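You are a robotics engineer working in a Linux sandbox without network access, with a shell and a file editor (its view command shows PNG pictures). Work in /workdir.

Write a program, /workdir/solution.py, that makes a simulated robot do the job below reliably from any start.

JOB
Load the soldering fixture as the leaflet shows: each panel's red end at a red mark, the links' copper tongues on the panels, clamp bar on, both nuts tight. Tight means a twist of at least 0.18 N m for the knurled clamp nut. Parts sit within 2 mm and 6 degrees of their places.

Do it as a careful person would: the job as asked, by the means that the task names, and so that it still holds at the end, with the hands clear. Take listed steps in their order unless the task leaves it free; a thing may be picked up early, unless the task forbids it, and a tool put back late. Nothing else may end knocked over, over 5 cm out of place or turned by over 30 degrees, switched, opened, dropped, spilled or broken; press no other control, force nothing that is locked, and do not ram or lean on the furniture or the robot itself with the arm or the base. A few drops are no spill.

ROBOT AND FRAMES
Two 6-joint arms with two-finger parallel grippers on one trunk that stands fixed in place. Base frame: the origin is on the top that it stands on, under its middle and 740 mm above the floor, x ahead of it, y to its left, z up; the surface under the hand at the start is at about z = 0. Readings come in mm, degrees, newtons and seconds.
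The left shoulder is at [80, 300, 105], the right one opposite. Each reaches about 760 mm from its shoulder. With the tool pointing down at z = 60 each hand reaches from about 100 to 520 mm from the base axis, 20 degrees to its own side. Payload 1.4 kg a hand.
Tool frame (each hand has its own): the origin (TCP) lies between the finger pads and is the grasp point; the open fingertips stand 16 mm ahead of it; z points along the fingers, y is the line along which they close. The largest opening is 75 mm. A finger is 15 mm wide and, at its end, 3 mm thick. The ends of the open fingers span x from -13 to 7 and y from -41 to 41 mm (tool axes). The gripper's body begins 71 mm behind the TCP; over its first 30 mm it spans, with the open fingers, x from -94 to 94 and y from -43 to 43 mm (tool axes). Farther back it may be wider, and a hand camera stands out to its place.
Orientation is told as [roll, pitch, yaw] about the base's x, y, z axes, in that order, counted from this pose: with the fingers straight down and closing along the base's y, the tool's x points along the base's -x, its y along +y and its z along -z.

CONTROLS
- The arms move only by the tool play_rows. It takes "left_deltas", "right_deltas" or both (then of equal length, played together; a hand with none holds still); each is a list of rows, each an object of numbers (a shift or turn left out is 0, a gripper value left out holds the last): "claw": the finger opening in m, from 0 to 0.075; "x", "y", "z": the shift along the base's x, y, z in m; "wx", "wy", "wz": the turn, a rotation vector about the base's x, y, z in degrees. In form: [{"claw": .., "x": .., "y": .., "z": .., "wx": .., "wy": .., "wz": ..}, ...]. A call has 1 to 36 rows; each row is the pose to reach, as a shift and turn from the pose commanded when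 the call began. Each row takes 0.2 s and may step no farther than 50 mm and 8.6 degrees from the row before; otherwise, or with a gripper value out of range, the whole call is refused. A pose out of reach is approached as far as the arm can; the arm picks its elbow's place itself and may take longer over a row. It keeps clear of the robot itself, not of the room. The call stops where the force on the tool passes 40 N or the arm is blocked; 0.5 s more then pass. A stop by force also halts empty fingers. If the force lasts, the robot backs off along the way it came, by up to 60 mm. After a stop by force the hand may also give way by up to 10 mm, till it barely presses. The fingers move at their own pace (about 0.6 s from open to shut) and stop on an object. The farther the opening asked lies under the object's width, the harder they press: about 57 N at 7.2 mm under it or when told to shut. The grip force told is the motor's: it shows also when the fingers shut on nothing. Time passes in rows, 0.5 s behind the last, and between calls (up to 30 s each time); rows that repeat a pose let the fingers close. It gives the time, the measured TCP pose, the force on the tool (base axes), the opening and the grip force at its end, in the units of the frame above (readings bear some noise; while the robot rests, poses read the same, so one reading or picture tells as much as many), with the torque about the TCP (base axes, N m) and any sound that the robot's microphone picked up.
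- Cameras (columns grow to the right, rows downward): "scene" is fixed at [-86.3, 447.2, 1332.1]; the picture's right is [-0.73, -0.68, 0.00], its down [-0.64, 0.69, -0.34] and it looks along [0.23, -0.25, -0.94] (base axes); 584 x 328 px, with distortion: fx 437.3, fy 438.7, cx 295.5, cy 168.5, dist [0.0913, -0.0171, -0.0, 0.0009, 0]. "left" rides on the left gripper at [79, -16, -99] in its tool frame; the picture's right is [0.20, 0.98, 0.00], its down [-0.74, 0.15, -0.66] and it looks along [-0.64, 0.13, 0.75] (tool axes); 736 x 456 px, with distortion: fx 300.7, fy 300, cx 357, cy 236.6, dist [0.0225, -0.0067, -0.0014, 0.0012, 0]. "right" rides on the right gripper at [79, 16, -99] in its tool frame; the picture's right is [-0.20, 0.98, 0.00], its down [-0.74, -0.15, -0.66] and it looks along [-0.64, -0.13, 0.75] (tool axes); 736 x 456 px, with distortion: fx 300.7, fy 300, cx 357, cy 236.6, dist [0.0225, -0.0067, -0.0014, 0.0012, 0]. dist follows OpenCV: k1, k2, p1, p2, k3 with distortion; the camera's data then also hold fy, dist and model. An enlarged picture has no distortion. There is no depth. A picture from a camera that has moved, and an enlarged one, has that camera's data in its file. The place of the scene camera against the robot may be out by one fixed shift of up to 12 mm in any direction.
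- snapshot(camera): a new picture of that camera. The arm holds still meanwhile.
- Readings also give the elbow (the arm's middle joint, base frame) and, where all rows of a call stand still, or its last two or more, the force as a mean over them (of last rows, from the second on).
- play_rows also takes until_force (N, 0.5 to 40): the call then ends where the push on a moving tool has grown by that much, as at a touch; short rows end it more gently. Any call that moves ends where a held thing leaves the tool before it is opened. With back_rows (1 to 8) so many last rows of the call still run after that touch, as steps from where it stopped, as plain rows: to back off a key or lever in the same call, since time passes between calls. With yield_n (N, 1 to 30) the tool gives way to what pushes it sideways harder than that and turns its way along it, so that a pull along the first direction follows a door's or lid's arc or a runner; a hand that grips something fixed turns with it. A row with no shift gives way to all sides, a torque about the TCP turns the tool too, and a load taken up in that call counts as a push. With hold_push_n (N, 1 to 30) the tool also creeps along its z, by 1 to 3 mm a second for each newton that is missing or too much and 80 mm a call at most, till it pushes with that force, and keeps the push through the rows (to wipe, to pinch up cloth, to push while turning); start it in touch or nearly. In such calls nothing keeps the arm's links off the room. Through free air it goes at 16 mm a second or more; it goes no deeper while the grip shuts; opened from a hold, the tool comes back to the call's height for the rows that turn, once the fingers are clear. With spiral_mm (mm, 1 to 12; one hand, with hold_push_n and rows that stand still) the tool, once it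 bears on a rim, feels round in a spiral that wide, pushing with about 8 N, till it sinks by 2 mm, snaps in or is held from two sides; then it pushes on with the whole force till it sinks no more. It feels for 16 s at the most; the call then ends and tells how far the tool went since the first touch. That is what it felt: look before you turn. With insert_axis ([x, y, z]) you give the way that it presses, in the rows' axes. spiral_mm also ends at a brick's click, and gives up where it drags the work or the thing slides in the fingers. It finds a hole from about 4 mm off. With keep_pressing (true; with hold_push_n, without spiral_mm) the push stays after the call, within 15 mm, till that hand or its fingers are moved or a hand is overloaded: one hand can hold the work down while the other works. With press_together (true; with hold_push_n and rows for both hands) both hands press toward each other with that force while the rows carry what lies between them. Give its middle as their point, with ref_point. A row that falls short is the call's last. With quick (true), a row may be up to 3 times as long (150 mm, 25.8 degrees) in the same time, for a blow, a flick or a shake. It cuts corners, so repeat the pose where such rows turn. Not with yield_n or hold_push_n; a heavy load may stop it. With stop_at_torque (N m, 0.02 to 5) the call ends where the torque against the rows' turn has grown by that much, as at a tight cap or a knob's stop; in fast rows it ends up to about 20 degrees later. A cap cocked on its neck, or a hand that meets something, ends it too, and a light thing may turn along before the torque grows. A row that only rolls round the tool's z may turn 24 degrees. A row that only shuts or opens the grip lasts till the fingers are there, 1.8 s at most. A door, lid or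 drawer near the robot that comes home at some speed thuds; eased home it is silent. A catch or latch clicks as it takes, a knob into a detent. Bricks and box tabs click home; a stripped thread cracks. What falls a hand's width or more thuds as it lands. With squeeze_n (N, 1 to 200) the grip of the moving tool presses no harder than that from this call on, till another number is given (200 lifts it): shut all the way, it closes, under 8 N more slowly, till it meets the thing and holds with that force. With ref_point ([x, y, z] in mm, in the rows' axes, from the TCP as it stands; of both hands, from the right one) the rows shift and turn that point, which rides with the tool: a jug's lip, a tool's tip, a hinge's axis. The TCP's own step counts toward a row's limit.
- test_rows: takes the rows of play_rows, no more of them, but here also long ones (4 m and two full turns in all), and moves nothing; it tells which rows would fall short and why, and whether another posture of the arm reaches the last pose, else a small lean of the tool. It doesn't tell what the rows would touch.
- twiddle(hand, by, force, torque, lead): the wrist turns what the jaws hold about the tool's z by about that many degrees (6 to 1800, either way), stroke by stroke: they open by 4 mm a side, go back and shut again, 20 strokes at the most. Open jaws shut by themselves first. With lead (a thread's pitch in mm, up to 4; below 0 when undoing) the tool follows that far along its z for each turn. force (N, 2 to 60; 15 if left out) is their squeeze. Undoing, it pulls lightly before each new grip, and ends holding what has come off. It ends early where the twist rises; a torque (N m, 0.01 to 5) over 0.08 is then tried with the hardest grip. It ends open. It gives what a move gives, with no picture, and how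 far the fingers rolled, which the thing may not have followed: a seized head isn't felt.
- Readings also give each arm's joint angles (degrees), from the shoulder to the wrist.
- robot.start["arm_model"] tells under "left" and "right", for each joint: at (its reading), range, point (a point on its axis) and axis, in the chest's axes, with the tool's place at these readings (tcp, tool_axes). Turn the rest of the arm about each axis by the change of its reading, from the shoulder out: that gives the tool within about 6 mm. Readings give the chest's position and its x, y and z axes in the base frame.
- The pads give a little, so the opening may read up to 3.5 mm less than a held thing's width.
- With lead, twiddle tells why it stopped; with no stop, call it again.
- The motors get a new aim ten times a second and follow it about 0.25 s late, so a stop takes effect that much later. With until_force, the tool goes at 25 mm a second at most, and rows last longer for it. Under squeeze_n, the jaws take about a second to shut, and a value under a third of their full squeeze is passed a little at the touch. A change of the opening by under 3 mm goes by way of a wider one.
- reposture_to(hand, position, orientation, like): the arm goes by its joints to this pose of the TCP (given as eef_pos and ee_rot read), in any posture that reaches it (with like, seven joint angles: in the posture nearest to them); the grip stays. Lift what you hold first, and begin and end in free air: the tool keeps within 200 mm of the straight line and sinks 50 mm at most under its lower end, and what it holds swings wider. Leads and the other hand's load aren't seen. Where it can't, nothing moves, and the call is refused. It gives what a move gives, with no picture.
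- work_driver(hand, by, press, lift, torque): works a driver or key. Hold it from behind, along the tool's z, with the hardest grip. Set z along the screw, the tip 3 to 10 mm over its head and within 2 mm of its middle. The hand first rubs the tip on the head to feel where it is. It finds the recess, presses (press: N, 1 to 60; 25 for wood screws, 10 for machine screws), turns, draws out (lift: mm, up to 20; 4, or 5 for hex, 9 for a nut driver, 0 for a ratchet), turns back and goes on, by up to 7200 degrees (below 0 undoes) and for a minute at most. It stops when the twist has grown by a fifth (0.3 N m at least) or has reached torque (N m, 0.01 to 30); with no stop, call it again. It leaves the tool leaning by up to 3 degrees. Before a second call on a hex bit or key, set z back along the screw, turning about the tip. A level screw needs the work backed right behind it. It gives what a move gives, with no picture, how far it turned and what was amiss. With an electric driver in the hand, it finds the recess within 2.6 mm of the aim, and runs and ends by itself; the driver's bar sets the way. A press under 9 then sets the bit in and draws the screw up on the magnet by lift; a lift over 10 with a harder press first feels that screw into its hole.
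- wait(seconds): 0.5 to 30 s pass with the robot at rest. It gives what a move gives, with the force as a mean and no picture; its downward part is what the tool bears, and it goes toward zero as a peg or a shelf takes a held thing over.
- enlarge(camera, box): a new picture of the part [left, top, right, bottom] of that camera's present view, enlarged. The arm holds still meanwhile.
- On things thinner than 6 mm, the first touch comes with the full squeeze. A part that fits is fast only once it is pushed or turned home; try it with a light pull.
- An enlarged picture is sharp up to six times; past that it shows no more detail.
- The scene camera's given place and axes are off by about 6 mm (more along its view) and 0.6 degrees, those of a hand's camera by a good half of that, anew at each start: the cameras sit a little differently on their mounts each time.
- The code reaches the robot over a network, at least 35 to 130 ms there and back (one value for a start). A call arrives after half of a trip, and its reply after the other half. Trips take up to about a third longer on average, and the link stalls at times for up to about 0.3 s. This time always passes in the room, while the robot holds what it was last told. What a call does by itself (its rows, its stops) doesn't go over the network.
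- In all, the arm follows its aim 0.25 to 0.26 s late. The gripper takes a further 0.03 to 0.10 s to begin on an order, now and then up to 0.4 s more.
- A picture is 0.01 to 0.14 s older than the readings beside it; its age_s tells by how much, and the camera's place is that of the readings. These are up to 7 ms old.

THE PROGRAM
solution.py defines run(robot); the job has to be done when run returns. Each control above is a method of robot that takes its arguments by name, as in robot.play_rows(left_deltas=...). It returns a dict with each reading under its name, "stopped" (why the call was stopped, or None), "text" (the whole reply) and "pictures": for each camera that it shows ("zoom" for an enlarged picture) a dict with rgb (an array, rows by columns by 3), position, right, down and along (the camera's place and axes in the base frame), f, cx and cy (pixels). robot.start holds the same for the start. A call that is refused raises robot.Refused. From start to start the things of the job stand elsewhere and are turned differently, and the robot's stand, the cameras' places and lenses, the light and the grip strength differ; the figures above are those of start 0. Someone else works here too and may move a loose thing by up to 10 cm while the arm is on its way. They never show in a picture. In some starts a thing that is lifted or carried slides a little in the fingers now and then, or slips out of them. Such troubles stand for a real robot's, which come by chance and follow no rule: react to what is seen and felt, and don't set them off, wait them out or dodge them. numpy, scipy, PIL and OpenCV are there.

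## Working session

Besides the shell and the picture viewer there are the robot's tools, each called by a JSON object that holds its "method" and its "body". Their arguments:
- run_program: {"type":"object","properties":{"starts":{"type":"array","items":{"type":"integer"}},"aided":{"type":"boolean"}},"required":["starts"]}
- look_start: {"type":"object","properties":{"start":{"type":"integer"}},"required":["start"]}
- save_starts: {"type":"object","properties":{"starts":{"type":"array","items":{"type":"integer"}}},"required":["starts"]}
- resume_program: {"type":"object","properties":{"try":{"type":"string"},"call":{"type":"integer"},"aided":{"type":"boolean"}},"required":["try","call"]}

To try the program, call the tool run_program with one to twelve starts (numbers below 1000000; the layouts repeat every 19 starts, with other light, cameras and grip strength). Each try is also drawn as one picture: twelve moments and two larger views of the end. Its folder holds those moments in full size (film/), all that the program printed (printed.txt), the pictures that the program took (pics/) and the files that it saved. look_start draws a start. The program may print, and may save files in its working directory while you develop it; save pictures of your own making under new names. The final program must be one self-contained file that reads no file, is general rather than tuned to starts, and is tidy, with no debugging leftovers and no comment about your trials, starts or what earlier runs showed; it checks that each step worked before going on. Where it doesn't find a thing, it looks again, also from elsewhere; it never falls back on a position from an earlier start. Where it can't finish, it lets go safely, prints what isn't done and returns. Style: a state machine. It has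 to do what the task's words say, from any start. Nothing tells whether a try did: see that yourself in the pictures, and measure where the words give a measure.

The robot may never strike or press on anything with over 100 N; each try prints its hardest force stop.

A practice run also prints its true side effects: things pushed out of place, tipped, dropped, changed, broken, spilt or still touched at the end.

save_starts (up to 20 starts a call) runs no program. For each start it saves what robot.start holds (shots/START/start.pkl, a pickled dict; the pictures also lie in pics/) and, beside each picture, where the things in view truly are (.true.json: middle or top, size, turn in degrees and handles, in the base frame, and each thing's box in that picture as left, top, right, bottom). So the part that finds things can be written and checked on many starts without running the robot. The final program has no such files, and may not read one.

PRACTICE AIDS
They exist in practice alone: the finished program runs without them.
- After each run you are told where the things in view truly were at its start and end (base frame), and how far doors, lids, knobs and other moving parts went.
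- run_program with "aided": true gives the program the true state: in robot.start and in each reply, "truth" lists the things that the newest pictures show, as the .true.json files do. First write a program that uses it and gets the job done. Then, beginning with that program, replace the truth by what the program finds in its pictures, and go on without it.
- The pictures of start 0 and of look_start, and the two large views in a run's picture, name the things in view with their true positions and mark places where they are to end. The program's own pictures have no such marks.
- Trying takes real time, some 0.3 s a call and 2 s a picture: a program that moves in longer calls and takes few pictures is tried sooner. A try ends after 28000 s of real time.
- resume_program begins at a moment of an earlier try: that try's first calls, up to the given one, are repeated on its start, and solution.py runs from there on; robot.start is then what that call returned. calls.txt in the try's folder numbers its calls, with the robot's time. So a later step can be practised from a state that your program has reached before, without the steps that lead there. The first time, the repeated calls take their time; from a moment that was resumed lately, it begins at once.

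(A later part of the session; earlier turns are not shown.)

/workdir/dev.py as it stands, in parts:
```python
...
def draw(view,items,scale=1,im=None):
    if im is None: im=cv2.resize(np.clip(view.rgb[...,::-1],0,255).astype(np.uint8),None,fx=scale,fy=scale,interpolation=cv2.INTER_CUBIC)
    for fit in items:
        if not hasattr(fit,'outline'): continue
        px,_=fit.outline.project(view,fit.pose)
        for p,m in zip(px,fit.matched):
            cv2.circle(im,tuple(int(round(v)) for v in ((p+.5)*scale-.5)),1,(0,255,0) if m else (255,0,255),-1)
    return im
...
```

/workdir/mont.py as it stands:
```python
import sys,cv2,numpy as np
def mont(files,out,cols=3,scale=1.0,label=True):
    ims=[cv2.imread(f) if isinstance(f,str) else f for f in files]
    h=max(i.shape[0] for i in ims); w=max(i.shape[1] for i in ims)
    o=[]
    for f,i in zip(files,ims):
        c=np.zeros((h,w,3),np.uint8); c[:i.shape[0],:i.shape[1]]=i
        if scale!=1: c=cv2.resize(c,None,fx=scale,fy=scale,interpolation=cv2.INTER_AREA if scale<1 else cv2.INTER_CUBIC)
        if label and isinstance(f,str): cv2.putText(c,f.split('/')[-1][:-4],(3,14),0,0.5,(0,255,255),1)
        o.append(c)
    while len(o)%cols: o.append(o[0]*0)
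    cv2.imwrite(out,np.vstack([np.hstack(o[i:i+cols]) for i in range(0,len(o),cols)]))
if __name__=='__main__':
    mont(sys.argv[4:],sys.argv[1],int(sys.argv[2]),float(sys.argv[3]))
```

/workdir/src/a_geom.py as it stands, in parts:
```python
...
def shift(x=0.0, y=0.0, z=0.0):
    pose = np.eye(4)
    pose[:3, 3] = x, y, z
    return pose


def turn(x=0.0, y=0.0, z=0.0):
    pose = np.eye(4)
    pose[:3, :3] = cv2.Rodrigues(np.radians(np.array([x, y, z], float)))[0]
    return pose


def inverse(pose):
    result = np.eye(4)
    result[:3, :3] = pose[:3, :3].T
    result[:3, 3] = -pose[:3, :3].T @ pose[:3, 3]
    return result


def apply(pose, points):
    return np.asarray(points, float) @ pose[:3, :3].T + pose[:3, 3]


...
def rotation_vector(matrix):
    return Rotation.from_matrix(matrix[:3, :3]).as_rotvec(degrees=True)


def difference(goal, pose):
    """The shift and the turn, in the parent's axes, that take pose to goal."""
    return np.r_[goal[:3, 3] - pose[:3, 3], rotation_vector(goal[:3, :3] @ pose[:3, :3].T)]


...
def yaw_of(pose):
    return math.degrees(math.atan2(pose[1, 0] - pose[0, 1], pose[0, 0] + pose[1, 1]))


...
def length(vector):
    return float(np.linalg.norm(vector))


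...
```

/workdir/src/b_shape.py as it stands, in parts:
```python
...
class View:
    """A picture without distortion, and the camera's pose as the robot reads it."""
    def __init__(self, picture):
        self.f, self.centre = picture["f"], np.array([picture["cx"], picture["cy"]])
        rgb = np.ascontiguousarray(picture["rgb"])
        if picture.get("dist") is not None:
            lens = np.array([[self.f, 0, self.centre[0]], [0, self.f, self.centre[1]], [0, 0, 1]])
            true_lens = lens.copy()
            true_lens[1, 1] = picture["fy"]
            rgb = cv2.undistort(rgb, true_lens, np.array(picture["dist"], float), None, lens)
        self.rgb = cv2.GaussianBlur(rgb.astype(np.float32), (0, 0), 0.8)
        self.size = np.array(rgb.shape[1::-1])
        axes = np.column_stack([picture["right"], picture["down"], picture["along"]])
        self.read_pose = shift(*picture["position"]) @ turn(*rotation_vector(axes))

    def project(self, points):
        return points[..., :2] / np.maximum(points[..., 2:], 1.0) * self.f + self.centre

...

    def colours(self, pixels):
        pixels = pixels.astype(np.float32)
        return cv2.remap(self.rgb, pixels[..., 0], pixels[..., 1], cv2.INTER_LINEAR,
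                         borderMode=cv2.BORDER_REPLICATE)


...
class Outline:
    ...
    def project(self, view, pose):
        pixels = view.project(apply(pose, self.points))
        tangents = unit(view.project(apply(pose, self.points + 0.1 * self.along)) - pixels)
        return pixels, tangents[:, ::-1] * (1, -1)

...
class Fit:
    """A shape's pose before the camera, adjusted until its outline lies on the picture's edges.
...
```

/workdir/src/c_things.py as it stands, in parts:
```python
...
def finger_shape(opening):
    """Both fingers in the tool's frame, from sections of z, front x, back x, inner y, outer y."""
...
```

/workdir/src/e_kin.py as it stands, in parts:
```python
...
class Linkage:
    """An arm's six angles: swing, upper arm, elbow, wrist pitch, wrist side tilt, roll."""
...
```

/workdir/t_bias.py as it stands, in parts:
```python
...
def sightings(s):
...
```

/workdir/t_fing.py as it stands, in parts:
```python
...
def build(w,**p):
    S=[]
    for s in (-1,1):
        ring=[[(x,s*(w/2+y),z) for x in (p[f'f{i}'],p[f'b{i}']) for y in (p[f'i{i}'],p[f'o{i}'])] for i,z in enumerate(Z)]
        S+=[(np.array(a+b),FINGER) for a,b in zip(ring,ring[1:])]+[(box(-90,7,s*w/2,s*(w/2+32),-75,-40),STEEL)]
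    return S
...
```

```bash
cd /workdir; cat >> src/e_kin.py <<'E'

    def path(self, start, end, shares):
        """Tool poses on the way between two, with the wrist swinging round the arm's base."""
        def polar(pose):
            angles, wrist = self.angles(pose), apply(pose, self.wrist) - self.base
            return np.array([angles[0], length(wrist[:2]), wrist[2], angles[1:4].sum(), *angles[4:]])

        return [shift(*self.base) @ turn(z=swing) @ shift(x=out, z=up) @ turn(y=pitch) @ turn(x=side)
                @ turn(z=roll) @ TOOL_DOWN @ shift(*-self.wrist)
                for swing, out, up, pitch, side, roll
                in polar(start) + np.outer(shares, polar(end) - polar(start))]


class Calibration:
    """The fixture's place and both arms' joint errors, fitted to the hands' sightings of the fixture."""

    JOINT_DOUBT = (0.5, 0.8, 1.0, 2.0, 2.5, 4.0, 0.6, 0.6)
    SIGHTING_DOUBT = np.array([1.2, 1.2, 1.2, 0.3, 0.3, 0.3])
    SLOTS = {"left": slice(3, 11), "right": slice(11, 19)}

    def __init__(self):
        self.prior, self.values = np.zeros(19), np.zeros(19)
        self.doubt = np.array((15, 15, 1.5) + 2 * self.JOINT_DOUBT)
        self.sightings = []

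    def begin(self, fixture, yaw_doubt):
        self.prior[:3] = self.values[:3] = *fixture[:2, 3], yaw_of(fixture)
        self.doubt[2] = yaw_doubt

    def fixture(self, values=None):
        x, y, yaw = (self.values if values is None else values)[:3]
        return shift(x, y) @ turn(z=yaw)

    def errors(self, side, angles, values=None):
        """True minus read joint angles: a fixed part, and a sag that grows with the arm's reach."""
        values = (self.values if values is None else values)[self.SLOTS[side]]
        upper, fore = np.sin(np.radians([angles[1], angles[1] + angles[2]]))
        return values[:6] + [0, values[6] * (upper + fore - 1.2), values[7] * (fore - 0.9), 0, 0, 0]

    def add(self, arm, tool_on_fixture):
        angles = arm.linkage.angles(arm.read_pose)
        if any(side == arm.side and np.abs(old - angles).max() < 8 for side, old, _, _ in self.sightings):
            return

        def misses(values):
            pose = arm.linkage.pose(angles + self.errors(arm.side, angles, values))
            return difference(self.fixture(values) @ tool_on_fixture, pose) / self.SIGHTING_DOUBT

        slopes = np.array([misses(self.values + step) - misses(self.values) for step in 0.1 * np.eye(19)])
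        self.sightings.append((arm.side, angles, misses, slopes.T / 0.1))
        jacobian = np.vstack([sighting[3] for sighting in self.sightings] + [np.diag(1 / self.doubt)])
        for _ in range(4):
            residual = np.concatenate([sighting[2](self.values) for sighting in self.sightings]
                                      + [(self.values - self.prior) / self.doubt])
            self.values = self.values - np.linalg.lstsq(jacobian, residual, rcond=None)[0]
E
cat > src/f_arm.py <<'E'
# ----------------------------------------------------------------------------------------------
# One arm with its gripper and camera.
# ----------------------------------------------------------------------------------------------

FINGER_TIP = 16.0
FULL_OPENING = 75.0


class Setback(Exception):
    """A step did not work; the state machine lets go, looks again and retries."""


class Arm:
    def __init__(self, robot, side, readings, calibration):
        self.robot, self.side, self.readings, self.calibration = robot, side, readings, calibration
        self.linkage = Linkage(robot.start["arm_model"][side], robot.start["chest position"])
        self.outward = math.copysign(1, self.linkage.base[1])
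        self.lens = View(robot.start["pictures"][side])
        self.given_mount = self.mount = inverse(self.read_pose) @ self.lens.read_pose

    @property
    def read_pose(self):
        roll, pitch, yaw = self.readings[f"{self.side}_ee_rot"]
        return (shift(*self.readings[f"{self.side}_eef_pos"])
                @ turn(z=yaw) @ turn(y=pitch) @ turn(x=roll) @ TOOL_DOWN)

    @property
    def pose(self):
        """Where the tool truly is, as far as the calibration tells."""
        angles = self.linkage.angles(self.read_pose)
        return self.linkage.pose(angles + self.calibration.errors(self.side, angles))

    @property
    def opening(self):
        return self.readings[f"{self.side}_grip_width"]

    @property
    def force(self):
        return np.array(self.readings[f"{self.side}_force"])

    def angles_for(self, pose):
        angles = self.linkage.angles(pose)
        return angles - self.calibration.errors(self.side, angles)

    def margin(self, pose):
        return self.linkage.margin(self.angles_for(pose))

    def call(self, control, **arguments):
        try:
            reply = getattr(self.robot, control)(**arguments)
        except self.robot.Refused as refusal:
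            raise Setback(f"{control} was refused: {refusal}") from refusal
        self.readings.update(reply)
        return reply

    def rows(self, steps, opening=None):
        rows = [dict(zip(("x", "y", "z", "wx", "wy", "wz"), map(float, np.r_[step[:3] / 1000, step[3:]])))
                for step in np.array(steps, float)]
        if opening is not None:
            rows[0]["claw"] = opening / 1000
        return {f"{self.side}_deltas": rows}

    def play(self, steps, opening=None, **options):
        return self.call("play_rows", **self.rows(steps, opening), **options)

    def set_opening(self, opening, **options):
        self.play([np.zeros(6)], opening, **options)

    def move(self, goal, opening=None, pace=40.0, **options):
        """Goes to a true pose, by at most pace mm a row. Tells why it was stopped, if it was."""
        start, end = self.read_pose, self.linkage.pose(self.angles_for(goal))
        rough = self.linkage.path(start, end, np.linspace(0, 1, 9))
        steps = np.array([difference(b, a) for a, b in zip(rough, rough[1:])]).reshape(-1, 2, 3)
        count = math.ceil(8 * (np.linalg.norm(steps, axis=2) / (pace, 7.5)).max() + 1e-6)
        sizes = np.ones(count) if count < 3 else np.r_[0.5, np.ones(count - 1), 0.5, 0.2]
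        poses = self.linkage.path(start, end, np.cumsum(sizes) / sizes.sum())
        while poses:
            batch, poses = poses[:22], poses[22:]
            reply = self.play([difference(pose, start) for pose in batch], opening, **options)
            if reply["stopped"]:
                return reply["stopped"]
            start, opening = batch[-1], None
        return None

    def travel(self, goal, height, opening=None):
        """Rises to a height, crosses over at it and comes down to the goal."""
        stages = [goal]
        if length(difference(goal, self.pose)[:2]) > 12 or length(difference(goal, self.pose)[3:]) > 12:
            stages[:0] = [shift(z=height - pose[2, 3]) @ pose
                          for pose in (self.pose, goal) if pose[2, 3] < height - 5]
        for stage in stages:
            stopped = self.move(stage, opening if stage is goal else None)
            if stopped:
                raise Setback(f"the {self.side} arm was stopped on its way: {stopped}")

    def settle(self, goal, tolerance=0.6, tries=5):
        """Corrects what friction leaves over, until the readings say that the goal is reached."""
        for _ in range(tries):
            error = difference(goal, self.pose)
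            if max(length(error[:2]), abs(error[2]) / 1.5, length(error[3:]) / 1.5) < tolerance:
                return
            stopped = self.move(goal, pace=15)
            if stopped:
                raise Setback(f"the {self.side} arm was stopped: {stopped}")

    def look(self, at=None, zoom=1.6):
        """A view from the hand's camera: all of it, or enlarged round a point of the base frame."""
        camera = self.pose @ self.mount
        if at is None:
            view = View(self.call("snapshot", camera=self.side)["pictures"][self.side])
        else:
            area = self.lens.area(apply(inverse(camera), at), zoom)
            view = View(self.call("enlarge", camera=self.side, box=area)["pictures"]["zoom"])
        view.pose = camera
        view.fingers = [(finger_shape(round(self.opening) + 0.01), inverse(self.mount))]
        return view

    def fit_mount(self, view):
        """Finds how the camera sits on the gripper from the open fingers' outline."""
        fit = Fit(view, finger_shape(FULL_OPENING), inverse(self.given_mount), (4, 4, 4, 0.2, 0.2, 0.2),
                  reaches=(36, 20, 12, 8, 4, 3), spacing=4)
        if fit.share < 0.8:
            return False
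        self.mount = inverse(fit.pose)
        return True
E
python3 - <<'E'
s=open('/workdir/src/b_shape.py').read()
s=s.replace('''turn(*rotation_vector(axes))

''','''turn(*rotation_vector(axes))
        self.pose, self.fingers = self.read_pose, []

''')
s=s.replace('''    def colours(self, pixels):''','''    def area(self, point, zoom):
        """The box to enlarge, so as to see a point of the camera's frame that many times larger."""
        half = self.size / zoom / 2
        middle = np.clip(self.project(point), half, self.size - half)
        return [int(value) for value in (*(middle - half), *(middle + half))]

    def colours(self, pixels):''')
open('/workdir/src/b_shape.py','w').write(s)
E
cat > rec.py <<'E'

# ---- development recorder ----
import pickle as _pickle, time as _time
class _Rec:
    def __init__(s,robot):
        s._r=robot; s.start=robot.start; s.Refused=robot.Refused; s.log=[]; s.n=0
    def __getattr__(s,name):
        def f(**k):
            s.n+=1
            o=getattr(s._r,name)(**k)
            o2=dict(o); o2['pictures']={c:{**p,'rgb':cv2.imencode('.png',p['rgb'])[1]} for c,p in o.get('pictures',{}).items()}
            s.log.append([name,{},k,o2]); return o
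        return f
_look=Arm.look
def _look2(self,*a,**k):
    v=_look(self,*a,**k); v.n=len(self.robot.log)-1
    self.robot.log[-1][1].update(pose=v.pose,mount=self.mount,opening=self.opening,side=self.side); return v
Arm.look=_look2
_run=run
def run(robot):
    global REC
    np.set_printoptions(precision=2,suppress=True,linewidth=200)
    REC=_Rec(robot); t=_time.time()
    try: _run(REC)
    finally:
        _pickle.dump((robot.start,REC.log),open('log.pkl','wb')); print('real s',round(_time.time()-t),'calls',REC.n)
E
cat > build.sh <<'E'
#!/bin/bash
# build.sh [extra files...] : joins the sources (and any test files) into solution.py
cd /workdir
python3 - "$@" <<'P'
import glob,sys
open('solution.py','w').write('\n\n\n'.join(open(f).read().strip('\n') for f in sorted(glob.glob('src/*.py'))+sys.argv[1:])+'\n')
P
python3 -m py_compile solution.py && wc -l solution.py
E
chmod +x build.sh
cat > x_survey.py <<'E'
def run(robot):
    rd=dict(robot.start);cal=Calibration()
    arms={s:Arm(robot,s,rd,cal) for s in ('left','right')}
    def at(arm,swing,r,z,roll): return shift(*arm.linkage.base[:2])@turn(z=swing*arm.outward)@shift(r,0,z)@turn(z=roll*arm.outward)@TOOL_DOWN
    for a in arms.values(): a.travel(at(a,30,260,150,-90),120)
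    robot.snapshot(camera='scene')
    for a in arms.values():
        for sw in ((60,25,-10,-45) if a.side=='right' else (25,-10,-45)):
            g=at(a,sw,270,150,-90);a.travel(g,120);v=a.look()
            print(a.side,sw,round(a.margin(g)),difference(g,a.pose).round(),a.fit_mount(v),difference(a.mount,a.given_mount))
        a.travel(at(a,30,260,150,-90),120)
E
./build.sh x_survey.py rec.py
```

```text
638 solution.py
```

{"method": "run_program", "body": {"starts": [4,6,10,11,0,8], "aided": true}}

```text
start 4: the program ran to its end; ended at 25 s after 19 calls; force stops 0; side effects: none; picture: runs/006_start4/film.png
truly, at the start (base frame, mm): red-tipped solar panel middle [304.0, 369.0, 17.0], turned -106.0 degrees; red-tipped solar panel middle [279.0, 281.0, 17.0], turned 74.0 degrees; red-tipped solar panel middle [366.0, 352.0, 17.0], turned 74.0 degrees; red-tipped solar panel middle [340.0, 263.0, 17.0], turned -106.0 degrees; red-tipped solar panel middle [414.0, 290.0, 17.0], turned -106.0 degrees; tab link middle [215.0, -342.0, 15.0], turned 67.0 degrees; tab link middle [172.0, -453.0, 11.0], turned 54.0 degrees; tab link middle [265.0, -289.0, 15.0], turned -79.0 degrees; tab link middle [293.0, -437.0, 15.0], turned -173.0 degrees; clamp bar middle [438.0, -122.0, 6.0], turned 93.0 degrees; knurled clamp nut middle [347.0, -311.0, 12.0], turned 155.0 degrees; knurled clamp nut middle [397.0, -397.0, 10.0], turned 118.0 degrees; panel rest middle [353.0, 308.0, 8.0], turned -106.0 degrees; black parts tray middle [277.0, -341.0, 5.0], turned -79.0 degrees; leaflet middle [586.0, -20.0, 133.0], turned -91.0 degrees
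truly, at the end (base frame, mm): red-tipped solar panel middle [304.0, 369.0, 17.0], turned -106.0 degrees; red-tipped solar panel middle [279.0, 281.0, 17.0], turned 74.0 degrees; red-tipped solar panel middle [366.0, 352.0, 17.0], turned 74.0 degrees; red-tipped solar panel middle [340.0, 263.0, 17.0], turned -106.0 degrees; red-tipped solar panel middle [414.0, 290.0, 17.0], turned -106.0 degrees; tab link middle [215.0, -342.0, 15.0], turned 67.0 degrees; tab link middle [172.0, -453.0, 11.0], turned 54.0 degrees; tab link middle [265.0, -289.0, 15.0], turned -79.0 degrees; tab link middle [293.0, -437.0, 15.0], turned -173.0 degrees; clamp bar middle [438.0, -122.0, 6.0], turned 93.0 degrees; knurled clamp nut middle [347.0, -311.0, 12.0], turned 155.0 degrees; knurled clamp nut middle [397.0, -397.0, 10.0], turned 118.0 degrees; black parts tray middle [277.0, -341.0, 5.0], turned -79.0 degrees; panel rest middle [353.0, 308.0, 8.0], turned -106.0 degrees
left 25 7 [ 3. -1. -1.  0. -0. -0.] True [ 3.75 -0.97 -3.03 -0.05 -0.06  0.02]
left -10 7 [-1. -1. -1.  0. -0.  0.] True [ 3.76 -0.99 -2.98 -0.07 -0.07  0.02]
left -45 7 [-1.  2.  1.  0.  0. -0.] False [ 3.76 -0.99 -2.98 -0.07 -0.07  0.02]
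right 60 7 [ 3. -0. -0.  0. -0. -0.] False [0. 0. 0. 0. 0. 0.]
right 25 7 [-1.  1.  1. -0.  0.  1.] True [ 5.27  0.64 -2.83  0.06 -0.07 -0.01]
right -10 7 [-1.  1.  0.  0. -0.  0.] True [ 5.27  0.63 -2.64  0.09 -0.07 -0.02]
right -45 7 [-1. -2. -1. -0.  0. -0.] True [ 5.27  0.58 -2.62  0.06 -0.05 -0.03]
real s 34 calls 19

start 6: the program ran to its end; ended at 26 s after 20 calls; force stops 0; side effects: none; picture: runs/006_start6/film.png
truly, at the start (base frame, mm): red-tipped solar panel middle [81.0, 550.0, 17.0], turned -52.0 degrees; red-tipped solar panel middle [137.0, 477.0, 17.0], turned 128.0 degrees; red-tipped solar panel middle [131.0, 589.0, 17.0], turned 128.0 degrees; red-tipped solar panel middle [187.0, 516.0, 17.0], turned -52.0 degrees; red-tipped solar panel middle [210.0, 591.0, 17.0], turned -52.0 degrees; tab link middle [183.0, -114.0, 15.0], turned 90.0 degrees; tab link middle [169.0, -206.0, 15.0], turned -85.0 degrees; tab link middle [214.0, 9.0, 11.0], turned 7.0 degrees; tab link middle [224.0, -202.0, 15.0], turned -85.0 degrees; clamp bar middle [352.0, 237.0, 6.0], turned -95.0 degrees; knurled clamp nut middle [283.0, -131.0, 12.0], turned -49.0 degrees; knurled clamp nut middle [380.0, -141.0, 8.0], turned 17.0 degrees; leaflet middle [559.0, 92.0, 133.0], turned -85.0 degrees; black parts tray middle [222.0, -149.0, 5.0], turned -85.0 degrees; panel rest middle [159.0, 552.0, 8.0], turned -52.0 degrees
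truly, at the end (base frame, mm): red-tipped solar panel middle [81.0, 550.0, 17.0], turned -52.0 degrees; red-tipped solar panel middle [137.0, 477.0, 17.0], turned 128.0 degrees; red-tipped solar panel middle [131.0, 589.0, 17.0], turned 128.0 degrees; red-tipped solar panel middle [187.0, 516.0, 17.0], turned -52.0 degrees; red-tipped solar panel middle [210.0, 591.0, 17.0], turned -52.0 degrees; tab link middle [183.0, -114.0, 15.0], turned 90.0 degrees; tab link middle [169.0, -206.0, 15.0], turned -85.0 degrees; tab link middle [214.0, 9.0, 11.0], turned 7.0 degrees; tab link middle [224.0, -202.0, 15.0], turned -85.0 degrees; clamp bar middle [352.0, 237.0, 6.0], turned -95.0 degrees; knurled clamp nut middle [283.0, -131.0, 12.0], turned -49.0 degrees; knurled clamp nut middle [380.0, -141.0, 8.0], turned 17.0 degrees; panel rest middle [159.0, 552.0, 8.0], turned -52.0 degrees; black parts tray middle [222.0, -149.0, 5.0], turned -85.0 degrees; leaflet middle [559.0, 92.0, 133.0], turned -85.0 degrees
left 25 7 [ 3. -0. -2.  0.  0. -0.] True [-2.46  0.82  3.34 -0.19  0.    0.15]
left -10 7 [-1. -0. -1.  0. -0. -0.] True [-2.4   0.82  3.24 -0.16 -0.01  0.12]
left -45 7 [-0. -1.  3. -1. -0.  0.] False [-2.4   0.82  3.24 -0.16 -0.01  0.12]
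right 60 7 [ 1.  0. -1.  0.  0. -0.] False [0. 0. 0. 0. 0. 0.]
right 25 7 [ 2. -0.  2. -0. -0.  1.] True [-4.65  0.56  2.52  0.04 -0.04  0.02]
right -10 7 [-4.  0. -1. -0.  0.  0.] True [-4.72  0.48  2.48  0.   -0.02  0.02]
right -45 7 [ 1.  0. -1.  0. -0. -0.] True [-4.72  0.41  2.6  -0.03 -0.03  0.02]
real s 34 calls 20

start 10: the program ran to its end; ended at 27 s after 19 calls; force stops 0; side effects: none; picture: runs/006_start10/film.png
truly, at the start (base frame, mm): red-tipped solar panel middle [115.0, 156.0, 17.0], turned -97.0 degrees; red-tipped solar panel middle [103.0, 65.0, 17.0], turned 83.0 degrees; red-tipped solar panel middle [178.0, 148.0, 17.0], turned 83.0 degrees; red-tipped solar panel middle [166.0, 57.0, 17.0], turned -97.0 degrees; red-tipped solar panel middle [236.0, 94.0, 17.0], turned -97.0 degrees; tab link middle [136.0, -537.0, 11.0], turned 168.0 degrees; tab link middle [202.0, -603.0, 15.0], turned -99.0 degrees; tab link middle [273.0, -508.0, 15.0], turned -99.0 degrees; tab link middle [256.0, -612.0, 15.0], turned -99.0 degrees; clamp bar middle [435.0, -185.0, 6.0], turned 95.0 degrees; knurled clamp nut middle [323.0, -572.0, 12.0], turned 178.0 degrees; knurled clamp nut middle [280.0, -688.0, 9.0], turned -121.0 degrees; leaflet middle [586.0, -199.0, 133.0], turned -87.0 degrees; black parts tray middle [267.0, -560.0, 5.0], turned -99.0 degrees; panel rest middle [172.0, 102.0, 8.0], turned -97.0 degrees
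truly, at the end (base frame, mm): red-tipped solar panel middle [115.0, 156.0, 17.0], turned -97.0 degrees; red-tipped solar panel middle [103.0, 65.0, 17.0], turned 83.0 degrees; red-tipped solar panel middle [178.0, 148.0, 17.0], turned 83.0 degrees; red-tipped solar panel middle [166.0, 57.0, 17.0], turned -97.0 degrees; red-tipped solar panel middle [236.0, 94.0, 17.0], turned -97.0 degrees; tab link middle [136.0, -537.0, 11.0], turned 168.0 degrees; tab link middle [202.0, -603.0, 15.0], turned -99.0 degrees; tab link middle [273.0, -508.0, 15.0], turned -99.0 degrees; tab link middle [256.0, -612.0, 15.0], turned -99.0 degrees; clamp bar middle [435.0, -185.0, 6.0], turned 95.0 degrees; knurled clamp nut middle [323.0, -572.0, 12.0], turned 178.0 degrees; knurled clamp nut middle [280.0, -688.0, 9.0], turned -121.0 degrees; black parts tray middle [267.0, -560.0, 5.0], turned -99.0 degrees; panel rest middle [172.0, 102.0, 8.0], turned -97.0 degrees; leaflet middle [586.0, -199.0, 133.0], turned -87.0 degrees
left 25 7 [ 4. -0. -0.  0.  0. -0.] True [-2.93  4.11  3.51  0.05 -0.08 -0.08]
left -10 7 [-1. -1.  1.  0. -0.  0.] True [-2.93  4.13  3.56  0.04 -0.09 -0.07]
left -45 7 [-1. -0. -0. -0.  0.  0.] True [-2.97  4.11  3.6   0.04 -0.07 -0.07]
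right 60 7 [ 3. -1. -1.  0. -0. -0.] True [-0.2   2.24  0.61  0.09 -0.01 -0.07]
right 25 7 [ 0.  2.  1. -1. -0.  0.] True [-0.16  2.26  0.59  0.11 -0.03 -0.08]
right -10 7 [-1. -0.  0. -0.  0. -0.] True [-0.16  2.2   0.68  0.12 -0.04 -0.09]
right -45 7 [-0.  1. -1. -0.  0.  0.] True [-0.18  2.22  0.71  0.12 -0.04 -0.08]
real s 36 calls 19

start 11: the program ran to its end; ended at 25 s after 19 calls; force stops 0; side effects: none; picture: runs/006_start11/film.png
truly, at the start (base frame, mm): red-tipped solar panel middle [187.0, 208.0, 17.0], turned -92.0 degrees; red-tipped solar panel middle [184.0, 116.0, 17.0], turned 88.0 degrees; red-tipped solar panel middle [251.0, 205.0, 17.0], turned 88.0 degrees; red-tipped solar panel middle [248.0, 113.0, 17.0], turned -92.0 degrees; red-tipped solar panel middle [313.0, 157.0, 17.0], turned -92.0 degrees; tab link middle [154.0, -449.0, 15.0], turned -102.0 degrees; tab link middle [131.0, -552.0, 15.0], turned -102.0 degrees; tab link middle [208.0, -460.0, 15.0], turned -102.0 degrees; tab link middle [185.0, -564.0, 15.0], turned -102.0 degrees; clamp bar middle [348.0, -202.0, 6.0], turned 91.0 degrees; knurled clamp nut middle [319.0, -412.0, 9.0], turned -129.0 degrees; knurled clamp nut middle [451.0, -407.0, 8.0], turned -14.0 degrees; leaflet middle [559.0, -131.0, 133.0], turned -92.0 degrees; panel rest middle [249.0, 159.0, 8.0], turned -92.0 degrees; black parts tray middle [199.0, -513.0, 5.0], turned -102.0 degrees
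truly, at the end (base frame, mm): red-tipped solar panel middle [187.0, 208.0, 17.0], turned -92.0 degrees; red-tipped solar panel middle [184.0, 116.0, 17.0], turned 88.0 degrees; red-tipped solar panel middle [251.0, 205.0, 17.0], turned 88.0 degrees; red-tipped solar panel middle [248.0, 113.0, 17.0], turned -92.0 degrees; red-tipped solar panel middle [313.0, 157.0, 17.0], turned -92.0 degrees; tab link middle [154.0, -449.0, 15.0], turned -102.0 degrees; tab link middle [131.0, -552.0, 15.0], turned -102.0 degrees; tab link middle [208.0, -460.0, 15.0], turned -102.0 degrees; clamp bar middle [348.0, -202.0, 6.0], turned 91.0 degrees; knurled clamp nut middle [319.0, -412.0, 9.0], turned -129.0 degrees; knurled clamp nut middle [451.0, -407.0, 8.0], turned -14.0 degrees; black parts tray middle [199.0, -513.0, 5.0], turned -102.0 degrees; panel rest middle [249.0, 159.0, 8.0], turned -92.0 degrees; leaflet middle [559.0, -131.0, 133.0], turned -92.0 degrees
left 25 7 [ 4. -1. -1.  0.  0. -1.] True [-5.9   1.71  7.57  0.05  0.03 -0.05]
left -10 7 [-2.  0.  1.  0. -0.  0.] True [-5.93  1.79  7.59  0.06  0.05 -0.02]
left -45 7 [-1.  1. -1. -0.  0.  0.] True [-5.91  1.7   7.51  0.07  0.02 -0.06]
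right 60 7 [ 1.  0. -1.  0.  0. -0.] True [ 1.54 -1.64 -2.01  0.09  0.05 -0.1 ]
right 25 7 [-1.  1.  1. -0.  0. -0.] True [ 1.55 -1.66 -1.87  0.08  0.02 -0.09]
right -10 7 [ 1.  0. -1.  0. -0.  0.] True [ 1.53 -1.7  -1.85  0.07  0.03 -0.09]
right -45 7 [-0.  0. -2. -0. -0.  0.] True [ 1.49 -1.7  -1.83  0.06  0.04 -0.09]
real s 31 calls 19

start 0: the program ran to its end; ended at 25 s after 19 calls; force stops 0; side effects: none; picture: runs/006_start0/film.png
truly, at the start (base frame, mm): red-tipped solar panel middle [200.0, 389.0, 17.0], turned -91.0 degrees; red-tipped solar panel middle [198.0, 297.0, 17.0], turned 89.0 degrees; red-tipped solar panel middle [264.0, 388.0, 17.0], turned 89.0 degrees; red-tipped solar panel middle [262.0, 296.0, 17.0], turned -91.0 degrees; red-tipped solar panel middle [327.0, 341.0, 17.0], turned -91.0 degrees; tab link middle [104.0, -30.0, 11.0], turned -92.0 degrees; tab link middle [137.0, -188.0, 11.0], turned 110.0 degrees; tab link middle [289.0, -180.0, 15.0], turned -174.0 degrees; tab link middle [306.0, -321.0, 15.0], turned -95.0 degrees; clamp bar middle [394.0, 85.0, 6.0], turned 93.0 degrees; knurled clamp nut middle [369.0, -176.0, 12.0], turned 41.0 degrees; knurled clamp nut middle [352.0, -354.0, 12.0], turned 58.0 degrees; black parts tray middle [314.0, -268.0, 5.0], turned -95.0 degrees; panel rest middle [263.0, 342.0, 8.0], turned -91.0 degrees; leaflet middle [596.0, 60.0, 133.0], turned -90.0 degrees
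truly, at the end (base frame, mm): red-tipped solar panel middle [200.0, 389.0, 17.0], turned -91.0 degrees; red-tipped solar panel middle [198.0, 297.0, 17.0], turned 89.0 degrees; red-tipped solar panel middle [264.0, 388.0, 17.0], turned 89.0 degrees; red-tipped solar panel middle [262.0, 296.0, 17.0], turned -91.0 degrees; red-tipped solar panel middle [327.0, 341.0, 17.0], turned -91.0 degrees; tab link middle [104.0, -30.0, 11.0], turned -92.0 degrees; tab link middle [137.0, -188.0, 11.0], turned 110.0 degrees; tab link middle [289.0, -180.0, 15.0], turned -174.0 degrees; tab link middle [306.0, -321.0, 15.0], turned -95.0 degrees; clamp bar middle [394.0, 85.0, 6.0], turned 93.0 degrees; knurled clamp nut middle [369.0, -176.0, 12.0], turned 41.0 degrees; knurled clamp nut middle [352.0, -354.0, 12.0], turned 58.0 degrees; panel rest middle [263.0, 342.0, 8.0], turned -91.0 degrees; black parts tray middle [314.0, -268.0, 5.0], turned -95.0 degrees
left 25 7 [ 3. -1. -1.  0. -0. -0.] True [ 1.05  0.13  2.34 -0.03  0.04 -0.01]
left -10 7 [-1.  3. -0.  0.  0.  1.] True [ 1.1   0.16  2.47 -0.06 -0.    0.01]
left -45 7 [-3. -1.  1. -0. -0. -0.] False [ 1.1   0.16  2.47 -0.06 -0.    0.01]
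right 60 7 [ 2. -3. -0.  0.  0. -0.] False [0. 0. 0. 0. 0. 0.]
right 25 7 [-1.  2.  1. -0. -0.  0.] True [ 3.05  0.97 -0.56  0.06 -0.02  0.02]
right -10 7 [ 1.  0. -2. -0.  0. -0.] True [ 2.95  0.82 -0.52  0.02 -0.03  0.01]
right -45 7 [-1.  1.  1.  0.  0.  0.] True [ 2.95  0.78 -0.52  0.01 -0.02  0.01]
real s 35 calls 19

start 8: the program ran to its end; ended at 25 s after 19 calls; force stops 0; side effects: none; picture: runs/006_start8/film.png
truly, at the start (base frame, mm): red-tipped solar panel middle [119.0, 128.0, 17.0], turned -86.0 degrees; red-tipped solar panel middle [125.0, 36.0, 17.0], turned 94.0 degrees; red-tipped solar panel middle [183.0, 133.0, 17.0], turned 94.0 degrees; red-tipped solar panel middle [189.0, 41.0, 17.0], turned -86.0 degrees; red-tipped solar panel middle [250.0, 91.0, 17.0], turned -86.0 degrees; tab link middle [153.0, -440.0, 15.0], turned -87.0 degrees; tab link middle [332.0, -650.0, 11.0], turned 162.0 degrees; tab link middle [202.0, -457.0, 15.0], turned -72.0 degrees; tab link middle [214.0, -542.0, 15.0], turned -87.0 degrees; clamp bar middle [372.0, -149.0, 6.0], turned -94.0 degrees; knurled clamp nut middle [297.0, -468.0, 12.0], turned 126.0 degrees; knurled clamp nut middle [403.0, -515.0, 8.0], turned -14.0 degrees; leaflet middle [555.0, -147.0, 133.0], turned -79.0 degrees; black parts tray middle [214.0, -489.0, 5.0], turned -87.0 degrees; panel rest middle [186.0, 87.0, 8.0], turned -86.0 degrees
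truly, at the end (base frame, mm): red-tipped solar panel middle [119.0, 128.0, 17.0], turned -86.0 degrees; red-tipped solar panel middle [125.0, 36.0, 17.0], turned 94.0 degrees; red-tipped solar panel middle [183.0, 133.0, 17.0], turned 94.0 degrees; red-tipped solar panel middle [189.0, 41.0, 17.0], turned -86.0 degrees; red-tipped solar panel middle [250.0, 91.0, 17.0], turned -86.0 degrees; tab link middle [153.0, -440.0, 15.0], turned -87.0 degrees; tab link middle [332.0, -650.0, 11.0], turned 162.0 degrees; tab link middle [202.0, -457.0, 15.0], turned -72.0 degrees; tab link middle [214.0, -542.0, 15.0], turned -87.0 degrees; clamp bar middle [372.0, -149.0, 6.0], turned -94.0 degrees; knurled clamp nut middle [297.0, -468.0, 12.0], turned 126.0 degrees; knurled clamp nut middle [403.0, -515.0, 8.0], turned -14.0 degrees; black parts tray middle [214.0, -489.0, 5.0], turned -87.0 degrees; leaflet middle [555.0, -147.0, 133.0], turned -79.0 degrees; panel rest middle [186.0, 87.0, 8.0], turned -86.0 degrees
left 25 7 [ 3. -0.  0.  0.  0. -1.] True [ 2.97 -2.78  2.59 -0.17 -0.05  0.09]
left -10 7 [ 0. -2.  0.  0. -0.  0.] True [ 2.91 -2.71  2.64 -0.16 -0.02  0.11]
left -45 7 [-3.  1.  0. -0. -0.  0.] True [ 3.   -2.74  2.64 -0.16 -0.06  0.1 ]
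right 60 7 [ 1. -0.  1. -0. -0. -0.] True [ 0.17 -0.97 -0.74 -0.07 -0.02  0.08]
right 25 7 [ 1.  1.  0. -0. -0.  0.] True [ 0.13 -1.02 -0.54 -0.07 -0.04  0.06]
right -10 7 [-0. -1. -1. -0. -0.  0.] True [ 0.13 -0.96 -0.68 -0.07 -0.03  0.09]
right -45 7 [ 1.  1.  0.  0.  0. -0.] True [ 0.14 -0.98 -0.6  -0.09 -0.05  0.1 ]
real s 33 calls 19
```

```bash
cd /workdir; cat >> dev.py <<'E'
def load(run):
    st,log=pickle.load(open(glob.glob(f'/workdir/runs/{run}/log.pkl')[0],'rb'));return st,log
def getview(e):
    p=dict(list(e[3]['pictures'].values())[0]);p['rgb']=cv2.imdecode(p['rgb'],1);v=View(p);v.side='scene'
    if e[1]: v.pose=e[1]['pose'];v.mount=e[1]['mount'];v.side=e[1]['side'];v.fingers=[(finger_shape(round(e[1]['opening'])+.01),inverse(v.mount))]
    v.truth=e[3].get('truth')
    return v
def views(run): 
    out=[]
    for i,e in enumerate(load(run)[1]):
        if e[3]['pictures']: v=getview(e);v.n=i;out.append(v)
    return out
E
python3 -c "
from dev import *
V=views('006_start4')[1:]+views('006_start6')[5:]+views('006_start10')[2:6]+views('006_start11')[4:6]
mont([draw(v,[]) for v in V],'view/m.png',4,0.62)"
```

```text
(no output)
```

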